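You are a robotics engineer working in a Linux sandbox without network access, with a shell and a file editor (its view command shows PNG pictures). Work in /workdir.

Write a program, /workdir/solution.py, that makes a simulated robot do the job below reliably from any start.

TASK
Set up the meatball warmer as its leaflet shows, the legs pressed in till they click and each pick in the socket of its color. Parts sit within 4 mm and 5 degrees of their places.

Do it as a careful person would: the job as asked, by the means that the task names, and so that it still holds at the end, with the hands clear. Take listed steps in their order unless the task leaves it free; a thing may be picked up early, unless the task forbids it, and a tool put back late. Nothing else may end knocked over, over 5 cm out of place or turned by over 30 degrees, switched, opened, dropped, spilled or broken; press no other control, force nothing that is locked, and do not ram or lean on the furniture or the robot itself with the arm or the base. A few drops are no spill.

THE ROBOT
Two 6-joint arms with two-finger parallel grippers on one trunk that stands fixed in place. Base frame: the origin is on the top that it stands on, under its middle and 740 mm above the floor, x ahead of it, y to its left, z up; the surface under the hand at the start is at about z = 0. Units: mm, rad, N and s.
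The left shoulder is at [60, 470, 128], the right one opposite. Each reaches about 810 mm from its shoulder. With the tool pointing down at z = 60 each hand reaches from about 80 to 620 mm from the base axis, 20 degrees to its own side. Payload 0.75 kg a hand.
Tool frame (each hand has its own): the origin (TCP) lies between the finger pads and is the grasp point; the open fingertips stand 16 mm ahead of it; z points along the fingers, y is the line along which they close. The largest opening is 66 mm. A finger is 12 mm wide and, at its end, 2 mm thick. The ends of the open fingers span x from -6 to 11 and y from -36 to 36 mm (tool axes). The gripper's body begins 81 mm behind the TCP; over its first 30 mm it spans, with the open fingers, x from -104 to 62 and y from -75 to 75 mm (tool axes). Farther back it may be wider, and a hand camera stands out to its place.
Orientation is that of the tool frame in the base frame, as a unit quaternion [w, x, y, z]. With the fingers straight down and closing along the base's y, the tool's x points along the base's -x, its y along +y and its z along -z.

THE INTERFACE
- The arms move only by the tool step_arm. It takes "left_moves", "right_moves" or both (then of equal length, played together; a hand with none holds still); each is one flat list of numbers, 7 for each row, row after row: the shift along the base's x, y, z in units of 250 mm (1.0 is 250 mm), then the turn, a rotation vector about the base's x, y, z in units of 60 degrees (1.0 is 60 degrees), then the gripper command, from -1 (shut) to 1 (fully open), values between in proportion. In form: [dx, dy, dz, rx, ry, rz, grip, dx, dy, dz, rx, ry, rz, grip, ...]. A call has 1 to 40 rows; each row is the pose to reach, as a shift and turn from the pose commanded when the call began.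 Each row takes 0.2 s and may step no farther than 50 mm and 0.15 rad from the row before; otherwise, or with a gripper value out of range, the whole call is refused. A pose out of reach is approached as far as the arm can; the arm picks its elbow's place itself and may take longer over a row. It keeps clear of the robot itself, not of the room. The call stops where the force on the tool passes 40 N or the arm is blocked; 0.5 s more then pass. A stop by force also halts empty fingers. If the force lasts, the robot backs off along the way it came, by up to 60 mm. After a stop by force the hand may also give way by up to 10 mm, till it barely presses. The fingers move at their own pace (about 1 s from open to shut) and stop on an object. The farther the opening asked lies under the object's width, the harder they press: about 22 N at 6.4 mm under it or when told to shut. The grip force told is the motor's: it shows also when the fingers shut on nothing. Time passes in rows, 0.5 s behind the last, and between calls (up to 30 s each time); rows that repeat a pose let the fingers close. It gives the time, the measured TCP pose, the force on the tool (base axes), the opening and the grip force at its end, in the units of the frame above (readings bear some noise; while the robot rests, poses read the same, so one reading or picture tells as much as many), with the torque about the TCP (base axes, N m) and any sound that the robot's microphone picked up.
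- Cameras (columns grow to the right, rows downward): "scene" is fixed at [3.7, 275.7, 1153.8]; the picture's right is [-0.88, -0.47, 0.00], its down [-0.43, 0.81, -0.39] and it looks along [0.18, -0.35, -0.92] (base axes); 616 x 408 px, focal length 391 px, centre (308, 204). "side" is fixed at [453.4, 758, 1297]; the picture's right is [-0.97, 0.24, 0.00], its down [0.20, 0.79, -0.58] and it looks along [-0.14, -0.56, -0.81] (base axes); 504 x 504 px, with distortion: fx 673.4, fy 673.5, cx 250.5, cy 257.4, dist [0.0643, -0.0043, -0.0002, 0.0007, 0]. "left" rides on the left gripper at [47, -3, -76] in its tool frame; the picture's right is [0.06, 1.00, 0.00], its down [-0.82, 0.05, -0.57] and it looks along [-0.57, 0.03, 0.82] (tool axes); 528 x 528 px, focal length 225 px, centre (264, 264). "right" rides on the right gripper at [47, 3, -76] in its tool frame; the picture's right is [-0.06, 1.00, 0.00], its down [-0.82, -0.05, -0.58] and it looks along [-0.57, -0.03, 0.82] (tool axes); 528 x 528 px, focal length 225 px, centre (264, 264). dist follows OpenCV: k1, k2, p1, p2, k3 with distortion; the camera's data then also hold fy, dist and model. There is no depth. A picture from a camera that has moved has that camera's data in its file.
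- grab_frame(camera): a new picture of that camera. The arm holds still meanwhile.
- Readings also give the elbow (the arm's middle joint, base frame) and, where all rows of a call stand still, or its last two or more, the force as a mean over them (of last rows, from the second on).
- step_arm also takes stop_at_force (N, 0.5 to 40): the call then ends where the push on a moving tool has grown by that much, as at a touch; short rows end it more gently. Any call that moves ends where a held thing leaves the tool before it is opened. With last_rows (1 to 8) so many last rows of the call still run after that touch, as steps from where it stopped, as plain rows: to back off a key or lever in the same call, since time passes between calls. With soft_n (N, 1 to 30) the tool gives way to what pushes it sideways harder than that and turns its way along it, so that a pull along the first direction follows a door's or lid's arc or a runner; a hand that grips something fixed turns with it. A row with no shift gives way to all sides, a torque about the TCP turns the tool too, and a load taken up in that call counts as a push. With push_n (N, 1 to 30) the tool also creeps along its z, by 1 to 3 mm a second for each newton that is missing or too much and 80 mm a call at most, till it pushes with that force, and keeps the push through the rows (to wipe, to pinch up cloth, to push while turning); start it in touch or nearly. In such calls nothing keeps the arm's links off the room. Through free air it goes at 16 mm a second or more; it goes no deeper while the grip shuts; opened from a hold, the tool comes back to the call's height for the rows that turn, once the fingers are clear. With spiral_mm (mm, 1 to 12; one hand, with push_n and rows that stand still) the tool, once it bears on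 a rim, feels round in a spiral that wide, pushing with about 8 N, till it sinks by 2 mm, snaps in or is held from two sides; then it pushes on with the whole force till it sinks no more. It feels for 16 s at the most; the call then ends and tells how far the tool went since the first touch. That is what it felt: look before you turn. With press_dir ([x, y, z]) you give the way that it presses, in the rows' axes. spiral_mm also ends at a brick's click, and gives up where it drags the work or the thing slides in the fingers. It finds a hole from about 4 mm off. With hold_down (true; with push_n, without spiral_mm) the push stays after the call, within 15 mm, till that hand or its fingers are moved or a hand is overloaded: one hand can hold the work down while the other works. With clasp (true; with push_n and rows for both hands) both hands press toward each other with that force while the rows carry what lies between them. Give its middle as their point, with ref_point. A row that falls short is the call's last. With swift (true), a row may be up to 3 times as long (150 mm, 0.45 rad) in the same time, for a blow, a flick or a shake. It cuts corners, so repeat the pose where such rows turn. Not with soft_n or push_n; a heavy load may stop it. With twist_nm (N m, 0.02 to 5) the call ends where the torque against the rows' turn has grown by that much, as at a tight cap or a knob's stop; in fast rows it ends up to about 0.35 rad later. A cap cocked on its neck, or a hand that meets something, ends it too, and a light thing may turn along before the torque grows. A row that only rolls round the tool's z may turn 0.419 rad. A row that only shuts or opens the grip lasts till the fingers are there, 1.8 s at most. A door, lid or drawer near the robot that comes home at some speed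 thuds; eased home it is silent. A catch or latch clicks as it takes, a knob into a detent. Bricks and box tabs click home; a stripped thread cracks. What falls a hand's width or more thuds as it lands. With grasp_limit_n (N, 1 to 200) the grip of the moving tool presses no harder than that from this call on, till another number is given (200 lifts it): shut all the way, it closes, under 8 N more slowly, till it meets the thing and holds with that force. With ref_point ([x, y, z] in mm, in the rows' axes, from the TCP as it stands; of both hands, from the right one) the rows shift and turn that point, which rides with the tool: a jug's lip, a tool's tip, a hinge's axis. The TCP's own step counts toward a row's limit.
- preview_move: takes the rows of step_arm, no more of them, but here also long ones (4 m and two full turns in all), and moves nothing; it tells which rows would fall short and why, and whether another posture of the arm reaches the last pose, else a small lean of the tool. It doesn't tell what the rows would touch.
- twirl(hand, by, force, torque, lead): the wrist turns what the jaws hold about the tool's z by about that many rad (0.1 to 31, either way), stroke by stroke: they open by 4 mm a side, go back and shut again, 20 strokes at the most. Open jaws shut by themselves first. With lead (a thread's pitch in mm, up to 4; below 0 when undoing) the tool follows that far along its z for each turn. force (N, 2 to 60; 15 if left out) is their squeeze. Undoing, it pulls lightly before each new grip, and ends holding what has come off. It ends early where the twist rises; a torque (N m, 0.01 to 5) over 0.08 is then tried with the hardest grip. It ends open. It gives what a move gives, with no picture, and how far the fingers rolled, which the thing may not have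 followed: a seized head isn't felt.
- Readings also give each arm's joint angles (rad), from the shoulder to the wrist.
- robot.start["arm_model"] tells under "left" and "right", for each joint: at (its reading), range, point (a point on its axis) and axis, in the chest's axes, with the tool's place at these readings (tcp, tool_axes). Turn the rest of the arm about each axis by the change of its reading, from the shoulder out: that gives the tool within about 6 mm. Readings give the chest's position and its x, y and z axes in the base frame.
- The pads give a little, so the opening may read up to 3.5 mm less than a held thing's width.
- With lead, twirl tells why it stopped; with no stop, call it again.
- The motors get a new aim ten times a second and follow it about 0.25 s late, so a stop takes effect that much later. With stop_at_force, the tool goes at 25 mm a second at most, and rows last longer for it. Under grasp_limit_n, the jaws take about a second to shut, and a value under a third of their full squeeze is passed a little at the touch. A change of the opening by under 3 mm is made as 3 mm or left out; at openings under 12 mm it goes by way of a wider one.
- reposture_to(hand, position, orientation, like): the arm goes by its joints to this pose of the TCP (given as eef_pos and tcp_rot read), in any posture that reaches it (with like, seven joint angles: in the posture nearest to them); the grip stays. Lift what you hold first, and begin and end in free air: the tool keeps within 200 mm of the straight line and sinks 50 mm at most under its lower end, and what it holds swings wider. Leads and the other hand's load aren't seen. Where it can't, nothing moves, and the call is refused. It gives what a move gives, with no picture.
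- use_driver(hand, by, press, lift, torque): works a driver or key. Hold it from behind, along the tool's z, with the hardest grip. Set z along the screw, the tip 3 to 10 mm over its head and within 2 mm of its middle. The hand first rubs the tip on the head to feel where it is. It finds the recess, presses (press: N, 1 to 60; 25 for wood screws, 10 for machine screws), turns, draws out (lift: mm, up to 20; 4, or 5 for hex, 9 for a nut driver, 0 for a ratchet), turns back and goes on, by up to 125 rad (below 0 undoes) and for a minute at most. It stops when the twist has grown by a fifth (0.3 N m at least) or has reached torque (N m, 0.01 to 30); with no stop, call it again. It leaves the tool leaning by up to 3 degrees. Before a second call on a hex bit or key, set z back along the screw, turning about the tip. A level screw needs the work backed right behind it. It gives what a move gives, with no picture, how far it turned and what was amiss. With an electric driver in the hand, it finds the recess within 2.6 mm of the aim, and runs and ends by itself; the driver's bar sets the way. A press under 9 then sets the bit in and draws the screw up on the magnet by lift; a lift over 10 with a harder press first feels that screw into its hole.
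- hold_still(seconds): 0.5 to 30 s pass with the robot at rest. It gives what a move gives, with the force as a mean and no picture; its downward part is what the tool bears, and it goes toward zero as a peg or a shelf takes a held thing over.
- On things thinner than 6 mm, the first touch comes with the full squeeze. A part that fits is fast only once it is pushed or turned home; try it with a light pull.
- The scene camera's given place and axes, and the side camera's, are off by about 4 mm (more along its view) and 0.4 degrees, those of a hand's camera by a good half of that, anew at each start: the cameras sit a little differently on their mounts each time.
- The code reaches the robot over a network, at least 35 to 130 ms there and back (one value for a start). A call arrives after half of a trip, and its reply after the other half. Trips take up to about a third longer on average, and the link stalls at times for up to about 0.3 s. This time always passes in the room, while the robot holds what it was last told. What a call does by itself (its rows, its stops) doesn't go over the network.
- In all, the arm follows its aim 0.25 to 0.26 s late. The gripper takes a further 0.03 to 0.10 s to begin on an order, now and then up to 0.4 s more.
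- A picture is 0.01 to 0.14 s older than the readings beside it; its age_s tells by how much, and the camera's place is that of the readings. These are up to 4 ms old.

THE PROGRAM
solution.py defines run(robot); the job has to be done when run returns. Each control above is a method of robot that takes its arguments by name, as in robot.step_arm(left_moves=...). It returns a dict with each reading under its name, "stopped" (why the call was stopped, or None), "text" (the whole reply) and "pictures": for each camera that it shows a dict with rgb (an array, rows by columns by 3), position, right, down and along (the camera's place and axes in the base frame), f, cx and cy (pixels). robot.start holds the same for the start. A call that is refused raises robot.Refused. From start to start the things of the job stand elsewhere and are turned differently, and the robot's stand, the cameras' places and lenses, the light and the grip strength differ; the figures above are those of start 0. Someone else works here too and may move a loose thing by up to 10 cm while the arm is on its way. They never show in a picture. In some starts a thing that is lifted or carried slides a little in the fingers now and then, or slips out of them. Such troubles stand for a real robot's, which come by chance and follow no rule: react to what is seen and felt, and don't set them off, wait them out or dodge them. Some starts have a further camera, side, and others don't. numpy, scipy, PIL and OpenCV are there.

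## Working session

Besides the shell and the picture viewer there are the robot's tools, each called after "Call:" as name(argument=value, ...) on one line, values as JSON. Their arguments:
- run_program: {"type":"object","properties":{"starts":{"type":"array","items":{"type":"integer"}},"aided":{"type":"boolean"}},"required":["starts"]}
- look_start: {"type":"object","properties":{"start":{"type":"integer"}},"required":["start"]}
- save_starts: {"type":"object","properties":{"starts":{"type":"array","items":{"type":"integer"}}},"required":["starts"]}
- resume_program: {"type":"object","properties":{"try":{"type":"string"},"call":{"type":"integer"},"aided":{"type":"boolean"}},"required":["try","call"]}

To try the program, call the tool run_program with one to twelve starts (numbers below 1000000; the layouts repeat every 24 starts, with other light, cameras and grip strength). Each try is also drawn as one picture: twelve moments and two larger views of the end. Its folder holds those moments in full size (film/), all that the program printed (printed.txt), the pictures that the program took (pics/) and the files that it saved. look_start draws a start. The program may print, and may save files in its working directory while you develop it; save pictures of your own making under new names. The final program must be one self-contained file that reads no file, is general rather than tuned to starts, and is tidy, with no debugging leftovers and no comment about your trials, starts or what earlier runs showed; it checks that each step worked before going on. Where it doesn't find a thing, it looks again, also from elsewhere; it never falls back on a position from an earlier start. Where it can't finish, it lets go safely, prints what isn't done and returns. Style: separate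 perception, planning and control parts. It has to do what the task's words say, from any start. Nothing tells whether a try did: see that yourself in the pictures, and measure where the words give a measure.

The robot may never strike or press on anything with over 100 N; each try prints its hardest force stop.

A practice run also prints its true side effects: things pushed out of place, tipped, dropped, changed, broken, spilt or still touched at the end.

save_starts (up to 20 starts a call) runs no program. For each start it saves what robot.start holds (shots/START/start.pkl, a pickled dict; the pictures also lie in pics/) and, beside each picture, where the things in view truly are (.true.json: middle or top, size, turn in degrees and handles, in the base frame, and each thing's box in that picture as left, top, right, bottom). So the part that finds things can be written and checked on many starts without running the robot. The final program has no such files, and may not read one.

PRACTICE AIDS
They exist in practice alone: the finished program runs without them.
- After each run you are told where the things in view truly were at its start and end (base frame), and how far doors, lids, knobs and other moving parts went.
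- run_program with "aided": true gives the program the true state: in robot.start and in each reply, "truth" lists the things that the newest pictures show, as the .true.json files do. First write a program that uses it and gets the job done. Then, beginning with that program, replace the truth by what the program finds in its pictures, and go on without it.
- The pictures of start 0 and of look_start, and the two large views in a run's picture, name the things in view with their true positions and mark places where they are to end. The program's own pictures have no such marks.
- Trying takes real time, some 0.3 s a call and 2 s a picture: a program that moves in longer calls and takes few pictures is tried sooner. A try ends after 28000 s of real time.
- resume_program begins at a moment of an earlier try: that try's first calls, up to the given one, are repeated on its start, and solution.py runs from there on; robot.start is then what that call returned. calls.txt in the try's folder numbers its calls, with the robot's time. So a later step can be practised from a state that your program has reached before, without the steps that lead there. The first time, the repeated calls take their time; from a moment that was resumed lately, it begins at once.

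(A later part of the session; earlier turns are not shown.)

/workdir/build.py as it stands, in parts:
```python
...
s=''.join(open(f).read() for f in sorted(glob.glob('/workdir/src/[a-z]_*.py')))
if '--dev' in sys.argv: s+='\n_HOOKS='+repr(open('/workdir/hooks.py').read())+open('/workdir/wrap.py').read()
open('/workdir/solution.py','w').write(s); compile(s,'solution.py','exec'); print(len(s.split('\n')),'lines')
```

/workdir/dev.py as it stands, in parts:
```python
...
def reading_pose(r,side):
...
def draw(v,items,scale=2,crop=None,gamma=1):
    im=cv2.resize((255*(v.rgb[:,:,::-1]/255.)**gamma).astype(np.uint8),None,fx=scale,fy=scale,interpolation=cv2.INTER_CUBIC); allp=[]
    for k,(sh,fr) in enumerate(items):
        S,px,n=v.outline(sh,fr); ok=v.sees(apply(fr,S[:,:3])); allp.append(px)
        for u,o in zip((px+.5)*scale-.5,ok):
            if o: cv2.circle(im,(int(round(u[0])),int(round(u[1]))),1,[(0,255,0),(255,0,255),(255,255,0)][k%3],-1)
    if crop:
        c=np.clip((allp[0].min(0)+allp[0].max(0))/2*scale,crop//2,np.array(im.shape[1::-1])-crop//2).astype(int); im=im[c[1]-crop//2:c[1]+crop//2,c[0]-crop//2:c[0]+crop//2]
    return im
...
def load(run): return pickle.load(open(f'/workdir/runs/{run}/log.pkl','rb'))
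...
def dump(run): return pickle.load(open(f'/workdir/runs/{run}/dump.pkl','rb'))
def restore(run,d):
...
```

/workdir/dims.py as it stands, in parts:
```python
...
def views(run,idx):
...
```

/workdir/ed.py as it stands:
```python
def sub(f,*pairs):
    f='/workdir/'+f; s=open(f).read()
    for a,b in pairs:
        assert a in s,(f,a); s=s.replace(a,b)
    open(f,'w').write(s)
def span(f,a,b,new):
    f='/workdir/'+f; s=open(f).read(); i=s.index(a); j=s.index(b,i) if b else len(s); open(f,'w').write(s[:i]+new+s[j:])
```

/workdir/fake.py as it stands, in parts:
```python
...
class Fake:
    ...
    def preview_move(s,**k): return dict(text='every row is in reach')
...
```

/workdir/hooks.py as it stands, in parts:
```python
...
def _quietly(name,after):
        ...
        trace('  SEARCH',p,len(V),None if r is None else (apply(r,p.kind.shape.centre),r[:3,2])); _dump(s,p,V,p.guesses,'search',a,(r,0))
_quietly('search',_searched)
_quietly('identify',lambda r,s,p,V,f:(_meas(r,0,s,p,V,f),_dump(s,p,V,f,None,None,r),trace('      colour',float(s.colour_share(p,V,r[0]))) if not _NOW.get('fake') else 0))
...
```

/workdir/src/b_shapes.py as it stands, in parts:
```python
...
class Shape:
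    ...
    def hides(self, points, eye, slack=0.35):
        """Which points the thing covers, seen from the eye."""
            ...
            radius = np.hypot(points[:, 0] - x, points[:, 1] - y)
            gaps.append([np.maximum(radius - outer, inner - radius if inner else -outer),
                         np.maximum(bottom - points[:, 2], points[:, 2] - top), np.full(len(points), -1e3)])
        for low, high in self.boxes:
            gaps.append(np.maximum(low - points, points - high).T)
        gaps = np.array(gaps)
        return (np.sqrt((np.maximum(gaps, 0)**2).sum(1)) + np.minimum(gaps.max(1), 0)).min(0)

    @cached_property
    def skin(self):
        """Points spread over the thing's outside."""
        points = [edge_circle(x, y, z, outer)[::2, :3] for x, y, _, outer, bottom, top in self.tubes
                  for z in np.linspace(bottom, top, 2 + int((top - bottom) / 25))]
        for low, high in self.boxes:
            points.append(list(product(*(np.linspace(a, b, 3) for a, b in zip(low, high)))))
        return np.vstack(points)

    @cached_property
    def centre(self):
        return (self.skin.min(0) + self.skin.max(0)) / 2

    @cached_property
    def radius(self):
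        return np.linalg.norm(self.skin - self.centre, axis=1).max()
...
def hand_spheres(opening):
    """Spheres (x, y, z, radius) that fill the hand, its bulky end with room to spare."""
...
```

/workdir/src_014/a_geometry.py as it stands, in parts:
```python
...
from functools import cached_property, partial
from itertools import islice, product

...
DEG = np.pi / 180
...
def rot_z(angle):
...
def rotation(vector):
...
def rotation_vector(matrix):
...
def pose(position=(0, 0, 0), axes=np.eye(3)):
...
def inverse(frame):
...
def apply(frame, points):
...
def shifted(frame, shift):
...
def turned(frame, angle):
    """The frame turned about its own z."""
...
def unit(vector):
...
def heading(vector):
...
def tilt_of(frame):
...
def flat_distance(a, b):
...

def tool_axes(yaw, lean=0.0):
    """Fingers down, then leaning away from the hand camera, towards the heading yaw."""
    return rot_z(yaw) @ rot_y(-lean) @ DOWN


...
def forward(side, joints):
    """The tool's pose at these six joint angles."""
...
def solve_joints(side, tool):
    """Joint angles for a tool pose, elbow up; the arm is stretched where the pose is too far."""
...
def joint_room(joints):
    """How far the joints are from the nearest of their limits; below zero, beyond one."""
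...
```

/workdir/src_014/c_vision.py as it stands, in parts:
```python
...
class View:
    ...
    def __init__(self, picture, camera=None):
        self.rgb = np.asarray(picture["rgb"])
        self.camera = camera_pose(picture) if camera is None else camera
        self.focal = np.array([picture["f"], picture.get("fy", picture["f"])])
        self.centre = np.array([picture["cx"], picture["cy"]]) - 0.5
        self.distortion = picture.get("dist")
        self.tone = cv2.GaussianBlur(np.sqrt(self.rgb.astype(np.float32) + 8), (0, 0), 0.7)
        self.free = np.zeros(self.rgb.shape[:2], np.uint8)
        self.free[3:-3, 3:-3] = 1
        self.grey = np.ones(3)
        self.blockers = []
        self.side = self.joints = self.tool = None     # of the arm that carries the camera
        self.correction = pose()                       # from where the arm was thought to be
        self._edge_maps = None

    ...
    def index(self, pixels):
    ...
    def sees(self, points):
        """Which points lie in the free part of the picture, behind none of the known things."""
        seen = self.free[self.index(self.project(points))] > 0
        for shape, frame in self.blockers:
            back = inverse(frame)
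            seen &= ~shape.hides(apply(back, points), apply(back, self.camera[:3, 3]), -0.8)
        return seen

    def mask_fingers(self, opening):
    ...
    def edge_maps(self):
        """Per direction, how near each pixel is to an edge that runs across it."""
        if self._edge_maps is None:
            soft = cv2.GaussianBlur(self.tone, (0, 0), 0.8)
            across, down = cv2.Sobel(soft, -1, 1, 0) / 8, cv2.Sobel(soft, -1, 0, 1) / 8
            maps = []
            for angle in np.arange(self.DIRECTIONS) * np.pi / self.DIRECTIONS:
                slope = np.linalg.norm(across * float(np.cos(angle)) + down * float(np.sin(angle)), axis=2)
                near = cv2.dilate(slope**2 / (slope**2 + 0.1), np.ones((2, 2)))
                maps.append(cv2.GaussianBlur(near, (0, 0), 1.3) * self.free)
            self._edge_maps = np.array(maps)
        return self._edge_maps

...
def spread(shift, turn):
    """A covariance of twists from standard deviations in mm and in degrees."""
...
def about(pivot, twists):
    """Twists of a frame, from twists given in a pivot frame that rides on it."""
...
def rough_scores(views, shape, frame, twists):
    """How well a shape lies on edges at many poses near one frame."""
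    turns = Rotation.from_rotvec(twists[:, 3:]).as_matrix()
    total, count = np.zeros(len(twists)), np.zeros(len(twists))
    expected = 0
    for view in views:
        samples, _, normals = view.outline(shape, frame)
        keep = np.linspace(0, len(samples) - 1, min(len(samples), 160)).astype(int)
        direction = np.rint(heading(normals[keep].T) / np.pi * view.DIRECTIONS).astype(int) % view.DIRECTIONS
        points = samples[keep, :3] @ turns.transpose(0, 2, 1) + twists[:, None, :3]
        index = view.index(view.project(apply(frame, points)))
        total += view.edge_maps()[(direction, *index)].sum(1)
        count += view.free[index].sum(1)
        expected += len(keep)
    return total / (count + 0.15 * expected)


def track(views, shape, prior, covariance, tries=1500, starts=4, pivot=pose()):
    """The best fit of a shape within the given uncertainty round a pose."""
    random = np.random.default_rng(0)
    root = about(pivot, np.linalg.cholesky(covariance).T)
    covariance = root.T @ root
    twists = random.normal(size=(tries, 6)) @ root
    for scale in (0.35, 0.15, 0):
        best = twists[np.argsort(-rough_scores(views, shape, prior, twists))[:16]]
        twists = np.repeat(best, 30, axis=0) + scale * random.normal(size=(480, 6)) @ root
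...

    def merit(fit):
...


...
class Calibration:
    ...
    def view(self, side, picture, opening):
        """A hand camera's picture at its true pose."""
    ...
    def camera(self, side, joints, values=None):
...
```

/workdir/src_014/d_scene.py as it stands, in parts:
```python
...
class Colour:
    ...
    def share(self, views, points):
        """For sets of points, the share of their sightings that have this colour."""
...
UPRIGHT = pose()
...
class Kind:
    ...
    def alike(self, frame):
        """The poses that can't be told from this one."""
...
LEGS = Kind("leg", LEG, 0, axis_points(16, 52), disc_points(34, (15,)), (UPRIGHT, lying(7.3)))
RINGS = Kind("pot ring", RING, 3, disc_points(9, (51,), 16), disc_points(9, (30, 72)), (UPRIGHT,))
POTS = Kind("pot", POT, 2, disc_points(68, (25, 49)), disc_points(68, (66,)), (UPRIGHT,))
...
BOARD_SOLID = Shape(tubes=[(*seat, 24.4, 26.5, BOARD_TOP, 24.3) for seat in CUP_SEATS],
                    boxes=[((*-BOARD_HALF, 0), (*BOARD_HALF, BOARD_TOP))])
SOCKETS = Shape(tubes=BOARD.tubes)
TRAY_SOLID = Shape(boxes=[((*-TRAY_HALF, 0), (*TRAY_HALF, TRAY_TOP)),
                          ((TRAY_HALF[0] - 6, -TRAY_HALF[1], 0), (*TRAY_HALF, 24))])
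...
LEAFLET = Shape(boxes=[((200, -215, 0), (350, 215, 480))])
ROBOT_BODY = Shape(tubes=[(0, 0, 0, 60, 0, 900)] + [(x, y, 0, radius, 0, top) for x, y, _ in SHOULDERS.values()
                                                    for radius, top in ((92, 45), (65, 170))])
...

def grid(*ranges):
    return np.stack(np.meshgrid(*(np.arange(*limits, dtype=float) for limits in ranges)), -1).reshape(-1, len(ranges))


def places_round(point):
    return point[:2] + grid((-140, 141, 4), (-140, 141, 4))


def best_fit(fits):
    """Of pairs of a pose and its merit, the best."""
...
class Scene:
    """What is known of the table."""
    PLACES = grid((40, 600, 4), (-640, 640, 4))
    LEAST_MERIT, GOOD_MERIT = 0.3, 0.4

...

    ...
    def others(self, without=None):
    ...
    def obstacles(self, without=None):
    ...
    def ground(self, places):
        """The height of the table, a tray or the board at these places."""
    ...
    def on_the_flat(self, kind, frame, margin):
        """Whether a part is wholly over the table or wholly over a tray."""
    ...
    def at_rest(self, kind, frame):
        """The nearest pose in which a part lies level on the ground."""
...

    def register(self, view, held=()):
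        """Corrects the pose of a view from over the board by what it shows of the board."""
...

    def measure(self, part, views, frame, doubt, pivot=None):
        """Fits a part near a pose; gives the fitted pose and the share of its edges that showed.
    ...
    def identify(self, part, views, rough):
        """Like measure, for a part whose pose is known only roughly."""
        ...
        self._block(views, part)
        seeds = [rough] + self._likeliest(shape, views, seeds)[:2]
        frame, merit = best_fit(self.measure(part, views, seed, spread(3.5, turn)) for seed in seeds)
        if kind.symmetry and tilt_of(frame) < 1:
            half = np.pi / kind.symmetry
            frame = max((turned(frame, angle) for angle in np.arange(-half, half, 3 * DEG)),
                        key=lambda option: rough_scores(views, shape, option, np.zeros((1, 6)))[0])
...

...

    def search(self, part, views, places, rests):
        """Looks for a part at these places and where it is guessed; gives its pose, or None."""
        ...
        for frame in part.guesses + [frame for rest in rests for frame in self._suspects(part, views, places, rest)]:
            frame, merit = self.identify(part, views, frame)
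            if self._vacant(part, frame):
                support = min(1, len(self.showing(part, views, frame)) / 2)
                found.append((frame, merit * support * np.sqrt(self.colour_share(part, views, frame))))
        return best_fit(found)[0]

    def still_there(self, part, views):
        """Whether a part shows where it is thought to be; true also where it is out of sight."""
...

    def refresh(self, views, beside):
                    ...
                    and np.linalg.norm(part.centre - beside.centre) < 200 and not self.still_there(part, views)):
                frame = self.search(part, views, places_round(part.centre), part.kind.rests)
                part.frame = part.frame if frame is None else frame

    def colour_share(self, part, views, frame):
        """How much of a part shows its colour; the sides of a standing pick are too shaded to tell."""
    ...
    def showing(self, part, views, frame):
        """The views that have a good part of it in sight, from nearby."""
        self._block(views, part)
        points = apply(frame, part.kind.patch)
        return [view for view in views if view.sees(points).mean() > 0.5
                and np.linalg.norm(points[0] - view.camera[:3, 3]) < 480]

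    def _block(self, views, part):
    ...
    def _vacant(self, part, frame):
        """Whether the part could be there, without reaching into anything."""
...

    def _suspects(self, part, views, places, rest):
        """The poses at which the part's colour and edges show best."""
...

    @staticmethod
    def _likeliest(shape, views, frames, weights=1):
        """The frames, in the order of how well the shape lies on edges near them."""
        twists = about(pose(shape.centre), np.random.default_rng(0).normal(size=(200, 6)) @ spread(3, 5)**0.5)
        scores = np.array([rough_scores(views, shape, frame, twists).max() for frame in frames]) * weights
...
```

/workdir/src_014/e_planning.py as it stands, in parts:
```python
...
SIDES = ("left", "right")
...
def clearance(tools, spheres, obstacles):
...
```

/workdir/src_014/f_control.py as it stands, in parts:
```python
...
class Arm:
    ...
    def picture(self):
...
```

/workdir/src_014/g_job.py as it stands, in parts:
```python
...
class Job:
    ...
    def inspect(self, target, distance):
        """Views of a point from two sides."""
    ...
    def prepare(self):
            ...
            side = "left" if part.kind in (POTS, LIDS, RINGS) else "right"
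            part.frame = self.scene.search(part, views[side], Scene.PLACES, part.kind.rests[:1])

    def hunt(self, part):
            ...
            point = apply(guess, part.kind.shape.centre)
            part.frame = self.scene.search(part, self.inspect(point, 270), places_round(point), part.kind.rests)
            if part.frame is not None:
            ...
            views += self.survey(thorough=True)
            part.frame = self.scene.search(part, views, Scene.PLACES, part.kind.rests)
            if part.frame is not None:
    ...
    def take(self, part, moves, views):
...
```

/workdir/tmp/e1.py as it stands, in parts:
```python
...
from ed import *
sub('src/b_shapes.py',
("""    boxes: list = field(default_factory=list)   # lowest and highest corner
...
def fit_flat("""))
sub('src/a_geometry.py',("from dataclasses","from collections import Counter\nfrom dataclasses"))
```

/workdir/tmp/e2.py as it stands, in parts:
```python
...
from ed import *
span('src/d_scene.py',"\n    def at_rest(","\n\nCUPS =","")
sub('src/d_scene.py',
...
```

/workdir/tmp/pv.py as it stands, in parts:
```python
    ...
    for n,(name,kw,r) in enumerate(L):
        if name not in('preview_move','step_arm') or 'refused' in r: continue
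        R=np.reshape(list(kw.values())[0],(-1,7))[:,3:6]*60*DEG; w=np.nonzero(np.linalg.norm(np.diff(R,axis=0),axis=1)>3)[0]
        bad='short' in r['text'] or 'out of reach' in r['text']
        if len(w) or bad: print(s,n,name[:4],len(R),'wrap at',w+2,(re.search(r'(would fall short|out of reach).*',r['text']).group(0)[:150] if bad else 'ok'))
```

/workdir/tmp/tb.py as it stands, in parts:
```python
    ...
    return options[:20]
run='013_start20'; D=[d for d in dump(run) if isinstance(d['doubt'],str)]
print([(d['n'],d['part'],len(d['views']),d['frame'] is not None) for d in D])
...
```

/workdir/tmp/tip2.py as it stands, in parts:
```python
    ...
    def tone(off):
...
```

```bash
cd /workdir; python3 - <<'E'
from ed import *
G='''def grid(*ranges):
    return np.stack(np.meshgrid(*(np.arange(*limits, dtype=float) for limits in ranges)), -1).reshape(-1, len(ranges))


'''
sub('src/d_scene.py',(G,''))
sub('src/a_geometry.py',('def tool_axes(','''def grid(*ranges):
    """All combinations of values from these ranges (start, end, step), one in each row."""
    axes = (np.arange(*limits, dtype=float) for limits in ranges)
    return np.stack(np.meshgrid(*axes), -1).reshape(-1, len(ranges))


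def tool_axes('''))
sub('src/b_shapes.py',('''        """Points spread over the thing's outside."""''','''        """A few points that span the thing's outside."""'''),
('''    @cached_property
    def centre(self):''','''    @cached_property
    def surface(self):
        """Points all over the thing's outside, 2 mm apart."""
        points = grid(*((low + 0.3, high, 2) for low, high in zip(self.skin.min(0), self.skin.max(0))))
        return points[np.abs(self.distance(points) + 1) <= 1.1]

    @cached_property
    def centre(self):'''))
sub('src/c_vision.py',('''        self.rgb = np.asarray(picture["rgb"])
''',''),
('np.sqrt(self.rgb.astype(np.float32) + 8)','np.sqrt(np.asarray(picture["rgb"], np.float32) + 8)'),
('np.zeros(self.rgb.shape[:2], np.uint8)','np.zeros(self.tone.shape[:2], np.uint8)'),
('''        for shape, frame in self.blockers:
            back = inverse(frame)
            seen &= ~shape.hides(apply(back, points), apply(back, self.camera[:3, 3]), -0.8)
        return seen
''','''        eye = self.camera[:3, 3]
        rays = unit(points - eye)
        for shape, frame in self.blockers if seen.any() else []:
            middle = apply(frame, shape.centre) - eye
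            if middle @ middle - (rays @ middle).max()**2 < (shape.radius + 2)**2:
                back = inverse(frame)
                seen &= ~shape.hides(apply(back, points), apply(back, eye), -0.8)
        return seen
'''),
('how near each pixel is to an edge that runs across it."""','how near each pixel is to an edge that runs across it, from 0 to 255."""'),
('np.array(maps)','np.rint(255 * np.array(maps)).astype(np.uint8)'),
('''    turns = Rotation.from_rotvec(twists[:, 3:]).as_matrix()
    total,''','''    if len(twists) > 2000:
        return np.concatenate([rough_scores(views, shape, frame, half) for half in np.array_split(twists, 2)])
    turns = Rotation.from_rotvec(twists[:, 3:]).as_matrix()
    total,'''),
('view.edge_maps()[(direction, *index)].sum(1)','view.edge_maps()[(direction, *index)].sum(1) / 255'))
sub('src/d_scene.py',('''    def register(self, view, held=()):''','''    def settled(self, part, frame, shifts):
        """For each shift (x, y) of a level part, the tilted pose in which it lies lowest on what is under it."""
        shape = part.kind.shape
        middle = apply(frame, shape.centre)
        reach = np.abs(shifts).max() + shape.radius + 4
        tops = np.zeros((int(reach) + 2,) * 2)
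        for thing, where in [(BOARD_SOLID, self.board), (SOCKETS, self.board), *self.others(part),
                             *((TRAY_SOLID, tray) for tray in self.trays)]:
            points = apply(where, thing.surface) - [*middle[:2], 0]
            points = points[np.abs(points[:, :2]).max(1) < reach]
            np.maximum.at(tops, tuple(((points[:, :2] + reach) / 2).astype(int).T), points[:, 2])
        tops = cv2.morphologyEx(tops, cv2.MORPH_CLOSE, np.ones((3, 3)))
        tilts = Rotation.from_rotvec(grid((-40, 41, 4), (-40, 41, 4), (0, 1, 1)) * DEG).as_matrix()
        body = np.random.default_rng(0).permutation(shape.surface)[:600]
        body = (apply(frame, np.r_[body, shape.skin]) - middle) @ tilts.transpose(0, 2, 1)
        frames = []
        for shift in shifts:
            cells = ((body[..., :2] + shift + reach) / 2).astype(int)
            heights = (tops[cells[..., 0], cells[..., 1]] - body[..., 2]).max(1)
            frames.append(pose([*(middle[:2] + shift), heights.min() + 1], tilts[heights.argmin()])
                          @ shifted(frame, -middle))
        return frames

    def register(self, view, held=()):'''),
('''        seeds = [rough] + self._likeliest(shape, views, seeds)[:2]
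''','''        seeds = [rough] + self._likeliest(shape, views, seeds)[:2]
        if not self.on_the_flat(kind, rough, 5) and flat_distance(rough, self.board) > 60:
            leaning = self.settled(part, self.at_rest(kind, rough), grid((-3, 4, 3), (-3, 4, 3)))
            seeds += self._likeliest(shape, views, leaning)[:1]
'''),
('''            frame, merit = self.identify(part, views, frame)
            if self._vacant(part, frame):
                support = min(1, len(self.showing(part, views, frame)) / 2)
                found.append((frame, merit * support * np.sqrt(self.colour_share(part, views, frame))))
''','''            near = self.showing(part, views, frame)[:4]
            if near and best_fit(found)[1] < self.SURE_MERIT:
                frame, merit = self.identify(part, near, frame)
                if self._vacant(part, frame):
                    support = min(1, len(self.showing(part, views, frame)) / 2)
                    found.append((frame, merit * support * np.sqrt(self.colour_share(part, near, frame))))
'''),
('LEAST_MERIT, GOOD_MERIT = 0.3, 0.4','LEAST_MERIT, GOOD_MERIT, SURE_MERIT = 0.3, 0.4, 0.52'),
('''        """The views that have a good part of it in sight, from nearby."""
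        self._block(views, part)
        points = apply(frame, part.kind.patch)
        return [view for view in views if view.sees(points).mean() > 0.5
                and np.linalg.norm(points[0] - view.camera[:3, 3]) < 480]
''','''        """The views that have a good part of it in sight from nearby, the nearest first."""
        def distance(view):
            return np.linalg.norm(points[0] - view.camera[:3, 3])

        self._block(views, part)
        points = apply(frame, part.kind.patch)
        return sorted((view for view in views if distance(view) < 480 and view.sees(points).mean() > 0.5), key=distance)
'''))
sub('dev.py',('v.rgb[:,:,::-1]/255.','np.clip(v.tone**2-8,0,255)[:,:,::-1]/255.'))
E
export OMP_NUM_THREADS=1 OPENBLAS_NUM_THREADS=1; (python3 tmp/mem.py 014_start105 > tmp/a.txt 2>&1 &  python3 tmp/idt.py lean > tmp/b.txt 2>&1; wait); cat tmp/a.txt tmp/b.txt
```

```text
base 112
24 cpu 3.9 rss 158 peak 214
47 cpu 4.9 rss 181 peak 239
end cpu 28.6 rss 274 peak 347 threads 1
pot[437. 280.  43.] lid[317. 180.  30.] ring[254. 383.  13.] cup[ 218. -487.   14.] light[ 460. -440.   20.] cup[ 313. -440.   17.] light[ 389. -440.   20.] leg[ 223. -256.   44.] leg[ 223. -311.   44.] leg[ 223. -366.   44.] pick[ 358. -323.   16.] pick[ 398. -323.   16.] pick[ 478. -323.   15.] pick[ 278. -323.   16.] pick[ 438. -323.   16.] pick[ 319. -323.   16.]
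012 14 131 cup tilt 26 | old 0.31 [-0.9 -0.7 -7.7] [-15.  -5.] | new 0.69 [-2.4 -1.1 -0.1] [ -0. -26.] 27 1.1s
012 2 134 cup tilt 22 | old 0.66 [-3.5  2.9  1.2] [  1. -22.] | new 0.69 [-3.5  2.9  1. ] [  1. -23.] 23 0.9s
012 2 465 ring tilt 9 | old 0.77 [-5.5  1.2 -0.6] [1. 9.] | new 0.77 [-5.5  1.2 -0.6] [1. 9.] 9 1.2s
012 22 407 ring tilt 5 | old 0.72 [ 7.   0.9 -1.1] [-5.  0.] | new 0.72 [ 7.   0.9 -1.1] [-5.  0.] 5 1.2s
012 22 442 pot tilt 14 | old 0.80 [ 7.1  0.9 -0.8] [ 1. 14.] | new 0.79 [ 7.1  0.9 -0.8] [ 1. 14.] 14 1.5s
013 12 98 cup tilt 14 | old 0.57 [ 2.8 -0.5 -0.2] [-13.  -2.] | new 0.57 [ 2.8 -0.5 -0.2] [-13.  -1.] 14 0.9s
013 12 134 cup tilt 27 | old 0.57 [ 6.2  1.9 -0.1] [ -1. -26.] | new 0.60 [6.1 1.7 0.3] [  0. -27.] 29 0.8s
013 13 536 ring tilt 7 | old 0.65 [15.5  7.2  1.6] [-6. -0.] | new 0.65 [15.4  7.2  1.6] [-6. -0.] 6 1.2s
013 13 609 pot tilt 14 | old 0.73 [ 3.9 -0.1 -2.2] [ 0. 14.] | new 0.73 [ 3.9 -0.1 -2.2] [ 0. 14.] 14 1.4s
013 16 416 ring tilt 8 | old 0.65 [  9.4 -13.6   2. ] [1. 8.] | new 0.65 [  9.4 -13.6   2. ] [1. 8.] 8 1.0s
013 18 439 ring tilt 6 | old 0.58 [21.6  6.6  0.3] [-5.  0.] | new 0.58 [21.6  6.6  0.3] [-5.  0.] 5 0.9s
013 19 98 cup tilt 20 | old 0.72 [-8.8 -1.7  0.4] [  1. -18.] | new 0.72 [-8.8 -1.7  0.4] [  1. -18.] 18 0.6s
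013 20 458 ring tilt 9 | old 0.77 [12.6 14.4 -3.9] [-2.  9.] | new 0.77 [12.6 14.4 -3.9] [-2.  9.] 9 1.0s
014 105 136 cup tilt 23 | old 0.52 [ 5.2 -0.6 -2. ] [-23.  10.] | new 0.52 [ 5.2 -0.6 -2. ] [-23.  10.] 26 0.9s
014 111 213 light tilt 32 | old 0.65 [-8.2 -3.3  2. ] [  1. -30.] | new 0.65 [-8.2 -3.3  2. ] [  1. -30.] 31 0.7s
014 111 419 ring tilt 9 | old 0.81 [  3.1 -13.3   1. ] [-8.  3.] | new 0.81 [  3.1 -13.3   1. ] [-8.  3.] 8 1.2s
```

```bash
cd /workdir; cat > tmp/id3.py <<'E'
import sys; sys.path.insert(0,'/workdir')
from dev import *
for run,n in (('014_start105',136),):
    d=[d for d in dump(run) if d['n']==n and d['doubt'] is None][-1]; sc,p,V=restore(run,d); f=d['prior']; sh=p.kind.shape
    S=sc.settled(p,sc.at_rest(p.kind,f),grid((-3,4,3),(-3,4,3)))
    for s in sc._likeliest(sh,V,S):
        g,m=sc.measure(p,V,s,spread(3.5,7)); g2,m2=sc.measure(p,V,s,spread(2,3)); print(apply(s,sh.centre),(s[:2,2]/DEG).round(),'%.2f'%m,(g[:2,2]/DEG).round(),'%.2f'%m2,(g2[:2,2]/DEG).round())
E
python3 tmp/id3.py
```

```text
[ 220.2  -489.43   13.31] [ -0. -12.] 0.49 [-2.  7.] 0.45 [ 3. -7.]
[ 217.2  -483.43   14.35] [ -0. -16.] 0.49 [-10.   5.] 0.47 [ -1. -11.]
[ 214.2  -489.43   13.31] [ -0. -12.] 0.49 [ 4. 12.] 0.48 [  1. -10.]
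[ 217.2  -489.43   13.31] [ -0. -12.] 0.48 [3. 8.] 0.48 [  1. -10.]
[ 217.2  -486.43   13.77] [ -0. -16.] 0.63 [  1. -21.] 0.62 [  1. -20.]
[ 214.2  -486.43   13.77] [ -0. -16.] 0.49 [-10.   5.] 0.48 [  1. -11.]
[ 220.2  -486.43   13.77] [ -0. -16.] 0.48 [  1. -11.] 0.63 [  1. -23.]
[ 214.2  -483.43   14.35] [ -0. -16.] 0.48 [  1. -10.] 0.48 [ -0. -13.]
[ 220.2  -483.43   14.35] [ -0. -16.] 0.51 [-12.   5.] 0.48 [  1. -11.]
```

```bash
cd /workdir; python3 - <<'E'
from ed import *
sub('src/b_shapes.py',('''        points = grid(*((low + 0.3, high, 2) for low, high in zip(self.skin.min(0), self.skin.max(0))))
        return points[np.abs(self.distance(points) + 1) <= 1.1]
''','''        low, size = self.skin.min(0), np.ptp(self.skin, axis=0)
        points = low + grid(*((0, length + 0.1, length / np.ceil(length / 2)) for length in size))
        return points[np.abs(self.distance(points) + 0.7) < 1]
'''),('"""Points all over the thing\'s outside, 2 mm apart."""','"""Points all over the thing\'s outside, about 2 mm apart."""'))
sub('src/d_scene.py',('heights.min() + 1]','heights.min()]'),('grid((-40, 41, 4), (-40, 41, 4), (0, 1, 1))','grid((-42, 43, 3), (-42, 43, 3), (0, 1, 1))'))
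E
python3 tmp/id3.py
```

```text
[ 217.2  -489.43   14.13] [ -0. -18.] 0.48 [  2. -10.] 0.63 [  1. -23.]
[ 220.2  -489.43   14.13] [ -0. -18.] 0.48 [  2. -10.] 0.63 [  1. -23.]
[ 220.2  -486.43   14.72] [ -0. -18.] 0.48 [ 1. -9.] 0.63 [  1. -23.]
[ 214.2  -489.43   14.13] [ -0. -18.] 0.49 [ 3. 11.] 0.63 [  1. -23.]
[ 217.2  -486.43   14.72] [ -0. -18.] 0.63 [  1. -21.] 0.63 [  1. -23.]
[ 217.2  -483.43   15.72] [ -0. -21.] 0.48 [  1. -11.] 0.64 [  1. -23.]
[ 214.2  -486.43   14.72] [ -0. -18.] 0.48 [ 2. -9.] 0.63 [  1. -23.]
[ 214.2  -483.43   15.72] [ -0. -21.] 0.51 [-11.   5.] 0.63 [  1. -23.]
[ 220.2  -483.43   15.55] [ -0. -23.] 0.63 [  1. -24.] 0.63 [  1. -24.]
```

```bash
cd /workdir; python3 - <<'E'
from ed import *
span('src/d_scene.py','    def settled(self','    def register(self','''    def settled(self, part, frame, reach, step):
        """The poses in which a level part would lie lowest on what is under it, at each of the places near by."""
        shape = part.kind.shape
        middle = apply(frame, shape.centre)
        half = reach + shape.radius + 4
        tops = np.zeros((int(half) + 2,) * 2)        # a height map, in cells of 2 mm
        for thing, where in [(BOARD_SOLID, self.board), (SOCKETS, self.board), *self.others(part),
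                             *((TRAY_SOLID, tray) for tray in self.trays)]:
            points = apply(where, thing.surface) - [*middle[:2], 0]
            points = points[np.abs(points[:, :2]).max(1) < half]
            np.maximum.at(tops, tuple(((points[:, :2] + half) / 2).astype(int).T), points[:, 2])
        tops = cv2.morphologyEx(tops, cv2.MORPH_CLOSE, np.ones((3, 3)))
        tilts = Rotation.from_rotvec(grid((-42, 43, 3), (-42, 43, 3), (0, 1, 1)) * DEG).as_matrix()
        body = np.r_[shape.skin, np.random.default_rng(0).permutation(shape.surface)[:500]]
        body = (apply(frame, body) - middle) @ tilts.transpose(0, 2, 1)
        cells = ((body[..., :2] + half) / 2).astype(int) @ [len(tops), 1]
        frames = []
        for shift in grid(*[(-reach, reach + 1, step)] * 2):
            heights = (tops.take(cells + int(shift // 2 @ [len(tops), 1])) - body[..., 2]).max(1)
            frames.append(pose([*(middle[:2] + shift), heights.min()], tilts[heights.argmin()])
                          @ shifted(frame, -middle))
        return frames

''')
sub('src/d_scene.py',('''        seeds = [rough] + self._likeliest(shape, views, seeds)[:2]
        if not self.on_the_flat(kind, rough, 5) and flat_distance(rough, self.board) > 60:
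            leaning = self.settled(part, self.at_rest(kind, rough), grid((-3, 4, 3), (-3, 4, 3)))
            seeds += self._likeliest(shape, views, leaning)[:1]
        frame, merit = best_fit(self.measure(part, views, seed, spread(3.5, turn)) for seed in seeds)
''','''        seeds = [rough] + self._likeliest(shape, views, seeds)[:2]
        frame, merit = best_fit(self.measure(part, views, seed, spread(3.5, turn)) for seed in seeds)
        if not self.on_the_flat(kind, frame, 5):
            seeds = self._likeliest(shape, views, self.settled(part, self.at_rest(kind, frame), 2, 2))[:2]
            frame, merit = best_fit([(frame, merit)] + [self.measure(part, views, seed, spread(2, 3)) for seed in seeds])
'''))
E
cat > tmp/tb2.py <<'E'
import sys; sys.path.insert(0,'/workdir')
from dev import *
import time
run='013_start20'
D=dump(run); d=[d for d in D if d['n']==517][-1]; sc,p,V=restore(run,d); sh=p.kind.shape
good=[e for e in D if e['part']=='pot ring' and e['doubt'] is None and e['n']>517 and e['merit']>.4][0]; T=good['frame']; print(good['n'],good['merit'],apply(T,sh.centre),T[:2,2]/DEG,heading(T[:,0])/DEG%120)
print('truth here',sc.measure(p,V,T,spread(1,1))[1],sc.colour_share(p,V,T))
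g=d['prior'][0]; t=time.time()
F=[f for a in np.arange(0,120,15)*DEG for f in sc.settled(p,turned(sc.at_rest(p.kind,g),a),48,6)]; print(len(F),time.time()-t)
def dist(f): return min(np.linalg.norm(apply(f,sh.skin[::5])-apply(o,sh.skin[::5]),axis=1).mean() for o in p.kind.alike(T))
e=np.array([dist(f) for f in F]); print('nearest',np.sort(e)[:5]); f=F[e.argmin()]; print(apply(f,sh.centre),f[:2,2]/DEG)
t=time.time(); c=p.colour.share(V,np.array([apply(f,p.kind.patch) for f in F])); print('colour',c[e.argmin()],(c>.6).sum(),time.time()-t)
tw=about(pose(sh.centre),np.random.default_rng(0).normal(size=(40,6))@spread(2.5,3)**.5)
s=np.array([rough_scores(V,sh,f,tw).max() for f in F]); print(time.time()-t)
o=np.argsort(-s*c)
for i in o[:10]:
    g,m=sc.measure(p,V,F[i],spread(3.5,5)); print('%.2f %.2f d %.0f -> %.2f d %.0f col %.2f'%(s[i],c[i],e[i],m,dist(g),sc.colour_share(p,V,g)))
print('rank',[list(o).index(i) for i in np.argsort(e)[:5]])
E
python3 tmp/tb2.py
```

```text
782 0.6477499784849241 [358.27 -36.07  61.9 ] [32.44 -4.26] 12.226488763733482
truth here 0.6835058352960195 0.8888888888888888
2312 4.519704341888428
nearest [7.06 7.31 9.29 9.69 9.96]
[358.2  -34.09  60.32] [31.19 -2.84]
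colour 0.8888888888888888 1339 0.01956939697265625
3.866666793823242
0.63 0.89 d 7 -> 0.68 d 0 col 0.89
0.61 0.89 d 7 -> 0.68 d 0 col 0.89
0.58 0.89 d 10 -> 0.68 d 0 col 0.89
0.58 0.89 d 22 -> 0.57 d 9 col 0.89
0.56 0.89 d 22 -> 0.57 d 14 col 0.89
0.55 0.89 d 11 -> 0.68 d 0 col 0.89
0.62 0.78 d 12 -> 0.68 d 0 col 0.89
0.53 0.89 d 9 -> 0.68 d 0 col 0.89
0.52 0.89 d 38 -> 0.54 d 39 col 0.89
0.52 0.89 d 23 -> 0.56 d 20 col 0.89
rank [0, 1, 7, 2, 11]
```

```bash
cd /workdir; python3 - <<'E'
from ed import *
span('src/d_scene.py','    def search(self','    def still_there','''    def search(self, part, views, rests):
        """Looks for a part all over the table; gives its pose, or None."""
        return self._best_of(part, views, self._suspects(part, views, self.PLACES, rests))

    def search_round(self, part, views, point):
        """Looks for a part that was moved from a point or fell there; gives its pose, or None."""
        places = point[:2] + grid((-140, 141, 4), (-140, 141, 4))
        return self._best_of(part, views, chain(part.guesses, self._suspects(part, views, places, part.kind.rests),
                                                self._tumbled(part, views, point)))

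''')
sub('src/d_scene.py',('self.search(part, views, places_round(part.centre), part.kind.rests)','self.search_round(part, views, part.centre)'),
('''def places_round(point):
    return point[:2] + grid((-140, 141, 4), (-140, 141, 4))


''',''))
span('src/d_scene.py','    def _suspects(self','    @staticmethod\n    def _likeliest','''    def _best_of(self, part, views, candidates):
        found = [(None, self.LEAST_MERIT)]
        for rough in candidates:
            near = self.showing(part, views, rough)[:4]
            frame, merit = self.identify(part, near, rough) if near else (rough, 0)
            if self._vacant(part, frame):
                support = min(1, len(self.showing(part, views, frame)) / 2)
                found.append((frame, merit * support * np.sqrt(self.colour_share(part, near, frame))))
                if found[-1][1] > self.SURE_MERIT and self.on_the_flat(part.kind, frame, 1):
                    break
        return best_fit(found)[0]

    def _suspects(self, part, views, places, rests):
        """The poses on level ground at which the part's colour and edges show best."""
        for rest in rests:
            options = sorted(self._colour_spots(part, views, places, rest), key=lambda option: -option[1])
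            options = list(islice(((frame, contrast) for frame, contrast in options if contrast > 0.15
                                   and self._vacant(part, frame) and self.showing(part, views, frame)), 30))
            if options:
                yield from self._likeliest(part.kind.shape, views, *zip(*options))[:4]

    def _colour_spots(self, part, views, places, rest):
        """Poses at which the part's colour stands out from what is round it, each with that contrast."""
        patch, halo = apply(rest, part.kind.patch), apply(rest, part.kind.halo)
        marks = np.c_[places, self.ground(places) + patch[0, 2]]
        marks = marks[part.colour.share(views, marks[:, None]) > 0.3]
        for shape, frame in self.obstacles(part):
            marks = marks[shape.distance(apply(inverse(frame), marks)) > 24 * (shape is LEAFLET)]
        headings = np.arange(0, 360, 360 if rest is UPRIGHT else 15) * DEG
        for angle in headings if len(marks) else []:
            inside, outside = (marks[:, None] + (points - patch[0]) @ rot_z(angle).T for points in (patch, halo))
            contrast = part.colour.share(views, inside) - 0.6 * part.colour.share(views, outside)
            for _ in range(4 + 36 // len(headings)):
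                best = contrast.argmax()
                yield pose(marks[best], rot_z(angle)) @ shifted(rest, -patch[0]), contrast[best]
                contrast[np.linalg.norm(marks - marks[best], axis=1) < 16] = -1

    def _tumbled(self, part, views, point):
        """The likeliest poses of a part that has come to lie on the things round a point."""
        kind, rest = part.kind, part.kind.rests[-1]
        centred = shifted(rest, -apply(rest, kind.shape.centre))
        headings = np.arange(0, 360 / (kind.symmetry or 24) if rest is UPRIGHT else 360, 15) * DEG
        frames = np.array([frame for angle in headings
                           for frame in self.settled(part, pose(point, rot_z(angle)) @ centred, 60, 6)])
        shares = part.colour.share(views, np.array([apply(frame, kind.patch) for frame in frames]))
        best = np.argsort(-shares)[:min(2500, (shares > 0.4).sum())]
        yield from self._likeliest(kind.shape, views, frames[best], shares[best], 50)[:4]

''')
sub('src/d_scene.py',('frames, weights=1):','frames, weights=1, tries=200):'),('normal(size=(200, 6))','normal(size=(tries, 6))'),
('''        """The frames, in the order''','''        """The frames, in the order'''))
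sub('src/a_geometry.py',('import islice, product','import chain, islice, product'))
sub('src/g_job.py',('self.scene.search(part, views[side], Scene.PLACES, part.kind.rests[:1])','self.scene.search(part, views[side], part.kind.rests[:1])'),
('self.scene.search(part, self.inspect(point, 270), places_round(point), part.kind.rests)','self.scene.search_round(part, self.inspect(point, 270), point)'),
('self.scene.search(part, views, Scene.PLACES, part.kind.rests)','self.scene.search(part, views, part.kind.rests)'))
sub('hooks.py',("_quietly('search',_searched)","_quietly('search',_searched); _quietly('search_round',_searched)"))
E
cat > tmp/tb3.py <<'E'
import sys; sys.path.insert(0,'/workdir')
from dev import *
import time
# all searches round a guess in earlier runs, with the present code
for run in [r.split('/')[-2] for r in sorted(glob.glob('/workdir/runs/01[3-9]_start*/dump.pkl'))][int(sys.argv[1])::2]:
    done=Counter()
    for d in dump(run):
        if not isinstance(d['doubt'],str) or len(d['views'])>3 or not len(d['prior']) or done[d['part']]>1: continue
        done[d['part']]+=1
        sc,p,V=restore(run,d); p.guesses=d['prior']; p.frame=None; pt=d['pivot'][0]; pt=np.r_[pt.mean(0),0] if np.ndim(pt)==2 else pt
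        w=d['part'].split()[-1]; T=[t for v in V for t in v.truth or [] if t['name'].split()[-1]==w and (w!='pick' or d['part'] in t['name'])]
        t=time.time(); f=sc.search_round(p,V,pt); c=lambda f: None if f is None else apply(f,p.kind.shape.centre).round()
        print(run[:3],run[9:],d['n'],d['part'],'old',c(d['frame']),'new',c(f),None if f is None else '%.0f'%(tilt_of(f)/DEG),'true',[(t['centre'],t['tilt']) for t in T][:1+(w in('cup','light'))],'%.0fs'%(time.time()-t),flush=True)
E
export OMP_NUM_THREADS=1 OPENBLAS_NUM_THREADS=1; (python3 tmp/tb3.py 0 > tmp/a.txt 2>&1 &  python3 tmp/tb3.py 1 > tmp/b.txt 2>&1; wait); cat tmp/a.txt tmp/b.txt | cut -c1-190
```

```text
013 12 873 white pick old [ 437. -189.    9.] new [ 437. -189.    9.] 94 true [([435.0, -192.0, 10.0], 93)] 22s
013 12 957 white pick old None new [ 390. -164.   84.] 1 true [([389.0, -167.0, 84.0], 2)] 21s
013 12 1101 orange pick old [ 337. -163.   84.] new [ 337. -163.   84.] 3 true [([336.0, -166.0, 84.0], 2)] 26s
013 18 618 green pick old [ 175. -194.    1.] new [ 175. -195.    3.] 90 true [([167.0, -197.0, 6.0], 90)] 1s
013 18 953 white pick old None new [ 398. -163.   84.] 2 true [([391.0, -164.0, 84.0], 2)] 24s
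013 18 1035 white pick old None new [ 399. -163.   83.] 2 true [([391.0, -164.0, 84.0], 2)] 23s
013 18 1174 orange pick old [ 340. -165.   84.] new [ 340. -165.   84.] 2 true [([334.0, -166.0, 84.0], 1)] 23s
013 18 1186 orange pick old [ 340. -165.   84.] new [ 340. -165.   84.] 2 true [([334.0, -166.0, 84.0], 1)] 23s
013 20 235 tea light old [ 449. -438.   20.] new [ 449. -438.   20.] 0 true [([435.0, -440.0, 21.0], 0), ([341.0, -24.0, 36.0], 0)] 1s
013 20 483 pot ring old [230. 386.  10.] new [230. 386.  10.] 8 true [([217.0, 372.0, 15.0], 9)] 15s
013 20 517 pot ring old None new [358. -36.  62.] 35 true [([339.0, -34.0, 71.0], 35)] 20s
013 20 1222 white pick old [ 536. -102.    6.] new [ 400. -160.   83.] 3 true [([389.0, -163.0, 83.0], 3)] 20s
013 20 1234 white pick old None new None None true [([387.0, -167.0, 83.0], 3)] 20s
013 13 784 green pick old [ 173. -188.    5.] new [ 173. -188.    5.] 90 true [([174.0, -188.0, 6.0], 90)] 1s
013 13 1042 white pick old [521. -99.   6.] new [ 389. -168.   83.] 4 true [([389.0, -168.0, 83.0], 4)] 20s
013 16 788 red pick old [272. 104.   6.] new [272. 104.   6.] 90 true [([270.0, 105.0, 6.0], 90)] 1s
013 16 907 white pick old None new [ 391. -164.   83.] 2 true [([388.0, -163.0, 84.0], 2)] 23s
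013 16 989 white pick old None new [ 391. -164.   83.] 2 true [([388.0, -163.0, 84.0], 2)] 24s
013 16 1131 orange pick old [ 338. -166.   84.] new [ 338. -166.   84.] 2 true [([336.0, -165.0, 84.0], 2)] 22s
013 16 1143 orange pick old [ 339. -165.   84.] new [ 339. -165.   84.] 2 true [([336.0, -165.0, 84.0], 2)] 23s
013 19 867 white pick old [516. -46.   6.] new [ 385. -114.   84.] 2 true [([390.0, -112.0, 83.0], 3)] 22s
013 19 943 orange pick old [ 364. -119.   26.] new [ 363. -119.   27.] 90 true [([369.0, -116.0, 27.0], 90)] 23s
013 5 127 candle cup old [ 132. -297.    6.] new [ 132. -298.    7.] 0 true [([135.0, -298.0, 7.0], 0), ([301.0, -478.0, 17.0], 0)] 2s
013 5 915 white pick old None new [ 389. -165.   84.] 2 true [([391.0, -164.0, 84.0], 2)] 20s
013 5 997 white pick old None new [ 389. -165.   84.] 2 true [([391.0, -164.0, 84.0], 2)] 20s
013 5 1218 orange pick old None new [ 331. -168.   84.] 4 true [([333.0, -168.0, 83.0], 3)] 19s
013 5 1267 orange pick old None new [ 331. -168.   84.] 4 true [([333.0, -168.0, 83.0], 3)] 20s
014 105 162 candle cup old [ 208. -506.    7.] new [ 208. -506.    7.] 0 true [([203.0, -505.0, 7.0], 0), ([342.0, -22.0, 28.0], 0)] 1s
```

```bash
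cd /workdir; cat tmp/pv.py; cat > tmp/pv2.py <<'E'
import sys; sys.path.insert(0,'/workdir')
from dev import *
import re
out=[]
for run in [r.split('/')[-2] for r in sorted(glob.glob('/workdir/runs/01[2-9]_start*/log.pkl'))]:
    L=load(run); T={s:reading_pose(L[0][2],s) for s in SIDES}
    for n,(name,kw,r) in enumerate(L):
        for s in SIDES:
            if s+'_moves' in kw and 'refused' not in r:
                P=[pose(T[s][:3,3]+x[:3]*250,rotation(x[3:6]*60*DEG)@T[s][:3,:3]) for x in np.reshape(kw[s+'_moves'],(-1,7))]
                if name=='step_arm': T[s]=reading_pose(r,s) if r['stopped'] or 'out of reach' in r['text'] else P[-1]
                else:
                    m=re.search(r'short: row ([\d, ]+).*?\(row (\d+): (.*?);',r['text']); bad=[int(x) for x in m.group(1).replace(',',' ').split()] if m else []
                    for i,p in enumerate(P):
                        if i+1 in bad[:1]: out.append((run,n,s,p,m.group(3),kw[s+'_moves'][6]))
                        elif not bad or i+1<bad[0]: out.append((run,n,s,p,'',kw[s+'_moves'][6]))
pickle.dump(out,open('tmp/pv.pkl','wb')); print(Counter(o[4] for o in out))
for o in out:
    if 'body' in o[4]:
        q=solve_joints(o[2],o[3]); 
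        if abs(q[0])<1.25: print(o[0][:3],o[0][9:],o[1],o[2],q.round(2),o[3][:3,3].round(),'gap %.0f'%clearance([o[3]],hand_spheres(66),[(ROBOT_BODY,pose())])[0])
E
python3 tmp/pv2.py | awk 'NR<3 || NR%2==0' | head -60
```

```text
import sys; sys.path.insert(0,'/workdir')
from dev import *
import re
for s in '12 13 15 16 18 19 20 5'.split():
    L=load('013_start'+s)
    for n,(name,kw,r) in enumerate(L):
        if name not in('preview_move','step_arm') or 'refused' in r: continue
        R=np.reshape(list(kw.values())[0],(-1,7))[:,3:6]*60*DEG; w=np.nonzero(np.linalg.norm(np.diff(R,axis=0),axis=1)>3)[0]
        bad='short' in r['text'] or 'out of reach' in r['text']
        if len(w) or bad: print(s,n,name[:4],len(R),'wrap at',w+2,(re.search(r'(would fall short|out of reach).*',r['text']).group(0)[:150] if bad else 'ok'))
Counter({'': 19093, "the arm would meet the robot's body": 50, 'joint 6 at its end (1 is at the shoulder)': 43, 'the arm is stretched': 5})
012 14 96 right [-0.37 -0.43  2.71 -0.01  0.92 -0.61] [ 196. -525.   31.] gap 18
012 5 100 right [ 0.84 -0.36  2.61  0.07  1.07  0.52] [ 150. -352.   45.] gap 26
013 19 117 right [-0.42 -0.17  2.62  0.56  0.99 -2.42] [ 241. -454.   28.] gap 34
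013 20 100 right [ 0.91 -0.37  2.71  0.03  0.88  0.35] [ 147. -350.   23.] gap 15
013 20 102 right [ 0.95 -0.38  2.71  0.01  0.88 -0.65] [ 144. -349.   23.] gap 20
013 20 110 right [ 0.87 -0.43  2.63  0.07  1.06  0.69] [ 147. -348.   52.] gap 23
013 5 100 right [ 0.84 -0.57  2.61  0.05  1.16  0.75] [ 150. -355.   78.] gap 14
014 101 135 right [ 0.94 -0.63  2.65 -0.01  1.1   0.69] [ 147. -353.   75.] gap 13
014 105 169 right [-0.38 -0.46  2.62  0.18  1.05 -1.87] [ 218. -501.   60.] gap 17
014 105 171 right [-0.38 -0.42  2.6   0.16  1.07 -2.16] [ 216. -501.   57.] gap 22
014 105 179 right [-0.48 -0.52  2.59  0.21  1.18 -2.14] [ 209. -503.   80.] gap 11
014 105 181 right [-0.38 -0.42  2.6   0.16  1.08 -2.19] [ 215. -502.   58.] gap 23
014 105 189 right [-0.39 -0.46  2.62  0.18  1.05 -1.87] [ 218. -501.   60.] gap 17
014 105 191 right [-0.38 -0.42  2.6   0.16  1.08 -2.16] [ 216. -502.   58.] gap 22
014 105 199 right [-0.39 -0.46  2.62  0.18  1.06 -1.88] [ 218. -501.   61.] gap 17
014 105 201 right [-0.38 -0.42  2.6   0.16  1.08 -2.16] [ 216. -502.   59.] gap 22
014 105 209 right [-0.38 -0.46  2.62  0.17  1.05 -1.88] [ 217. -501.   60.] gap 16
014 105 211 right [-0.38 -0.42  2.6   0.16  1.08 -2.17] [ 215. -502.   58.] gap 21
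014 105 219 right [-0.39 -0.47  2.63  0.18  1.05 -1.84] [ 216. -502.   60.] gap 15
014 105 221 right [-0.34 -0.46  2.6   0.14  1.07 -1.73] [ 221. -500.   65.] gap 21
```

```bash
cd /workdir; cat src/a_geometry.py > solution.py; cat >> solution.py <<'E'

import pickle, re
def run(robot):
    rnd=np.random.default_rng(1); out=[]
    w,x,y,z=robot.start["right_tcp_rot"]; T=pose(robot.start["right_eef_pos"],Rotation.from_quat([x,y,z,w]).as_matrix()); q0=solve_joints("right",T)
    while len(out)<600:
        a=rnd.uniform(-.7,1.1); R=rotation(np.r_[rnd.normal(0,.3,2),0])@tool_axes(a+rnd.uniform(-2.9,2.9)); z=rnd.choice([20,25,30,50,80,120,170])
        P=[pose([60+r*np.cos(a),-470+r*np.sin(a),z],R) for r in np.arange(260,95,-6)]
        Q=[solve_joints("right",p) for p in P]; k=next((i for i,q in enumerate(Q) if joint_room(q)<0 or abs(q[0])>1.25 or i and np.abs(q-Q[i-1]).max()>.4),len(Q))
        if k<10: continue
        P=[forward("right",q0+(Q[0]-q0)*s) for s in np.linspace(0,1,9)[1:-1]]+P[:k]; rows=[]; turn=np.zeros(3)
        for p in P:
            b,turn=turn,rotation_vector(p[:3,:3]@T[:3,:3].T)
            if np.linalg.norm(turn-b)>np.pi: turn-=2*np.pi*unit(turn)
            rows+=[*(p[:3,3]-T[:3,3])/250,*turn/(60*DEG),1]
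        try: t=robot.preview_move(right_moves=[float(v) for v in rows])["text"]
        except robot.Refused as e: continue
        out.append((P,t))
    pickle.dump(out,open("pv.pkl","wb")); print(Counter((re.search(r"\(row \d+: (.*?);",t) or [0,"ok"])[1] for _,t in out))
E
```

```text
(no output)
```

Call:
run_program(starts=[9], aided=true)

```text
start 9: the program ran to its end; ended at 33 s after 600 calls; force stops 0; side effects: none; picture: runs/015_start9/film.png
truly, at the start (base frame, mm): candle cup middle [213.0, -486.0, 15.0], turned -163.0 degrees; tea light middle [384.0, -440.0, 21.0], turned 90.0 degrees; candle cup middle [309.0, -440.0, 17.0], turned 90.0 degrees; tea light middle [456.0, -440.0, 21.0], turned 90.0 degrees; pot ring middle [252.0, 383.0, 14.0], turned -80.0 degrees; small pot middle [434.0, 280.0, 45.0], turned -90.0 degrees; pot lid middle [314.0, 180.0, 31.0], turned 90.0 degrees; green pick middle [274.0, -322.0, 16.0], turned -103.0 degrees; white pick middle [314.0, -322.0, 16.0], turned -103.0 degrees; red pick middle [354.0, -322.0, 16.0], turned -103.0 degrees; orange pick middle [394.0, -322.0, 16.0], turned -103.0 degrees; blue pick middle [434.0, -322.0, 16.0], turned -103.0 degrees; yellow pick middle [474.0, -322.0, 16.0], turned -103.0 degrees; leg middle [219.0, -255.0, 46.0], turned 90.0 degrees; leg middle [219.0, -310.0, 46.0], turned 90.0 degrees; leg middle [219.0, -365.0, 46.0], turned 90.0 degrees
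truly, at the end (base frame, mm): candle cup middle [213.0, -486.0, 15.0], turned -163.0 degrees; tea light middle [384.0, -440.0, 21.0], turned 90.0 degrees; candle cup middle [309.0, -440.0, 17.0], turned 90.0 degrees; tea light middle [456.0, -440.0, 21.0], turned 90.0 degrees; pot ring middle [252.0, 383.0, 14.0], turned -80.0 degrees; small pot middle [434.0, 280.0, 45.0], turned -90.0 degrees; pot lid middle [314.0, 180.0, 31.0], turned 90.0 degrees; green pick middle [274.0, -322.0, 16.0], turned -103.0 degrees; white pick middle [314.0, -322.0, 16.0], turned -103.0 degrees; red pick middle [354.0, -322.0, 16.0], turned -103.0 degrees; orange pick middle [394.0, -322.0, 16.0], turned -103.0 degrees; blue pick middle [434.0, -322.0, 16.0], turned -103.0 degrees; yellow pick middle [474.0, -322.0, 16.0], turned -103.0 degrees; leg middle [219.0, -255.0, 46.0], turned 90.0 degrees; leg middle [219.0, -310.0, 46.0], turned 90.0 degrees; leg middle [219.0, -365.0, 46.0], turned 90.0 degrees
Counter({"the arm would meet the robot's body": 431, 'ok': 169})
```

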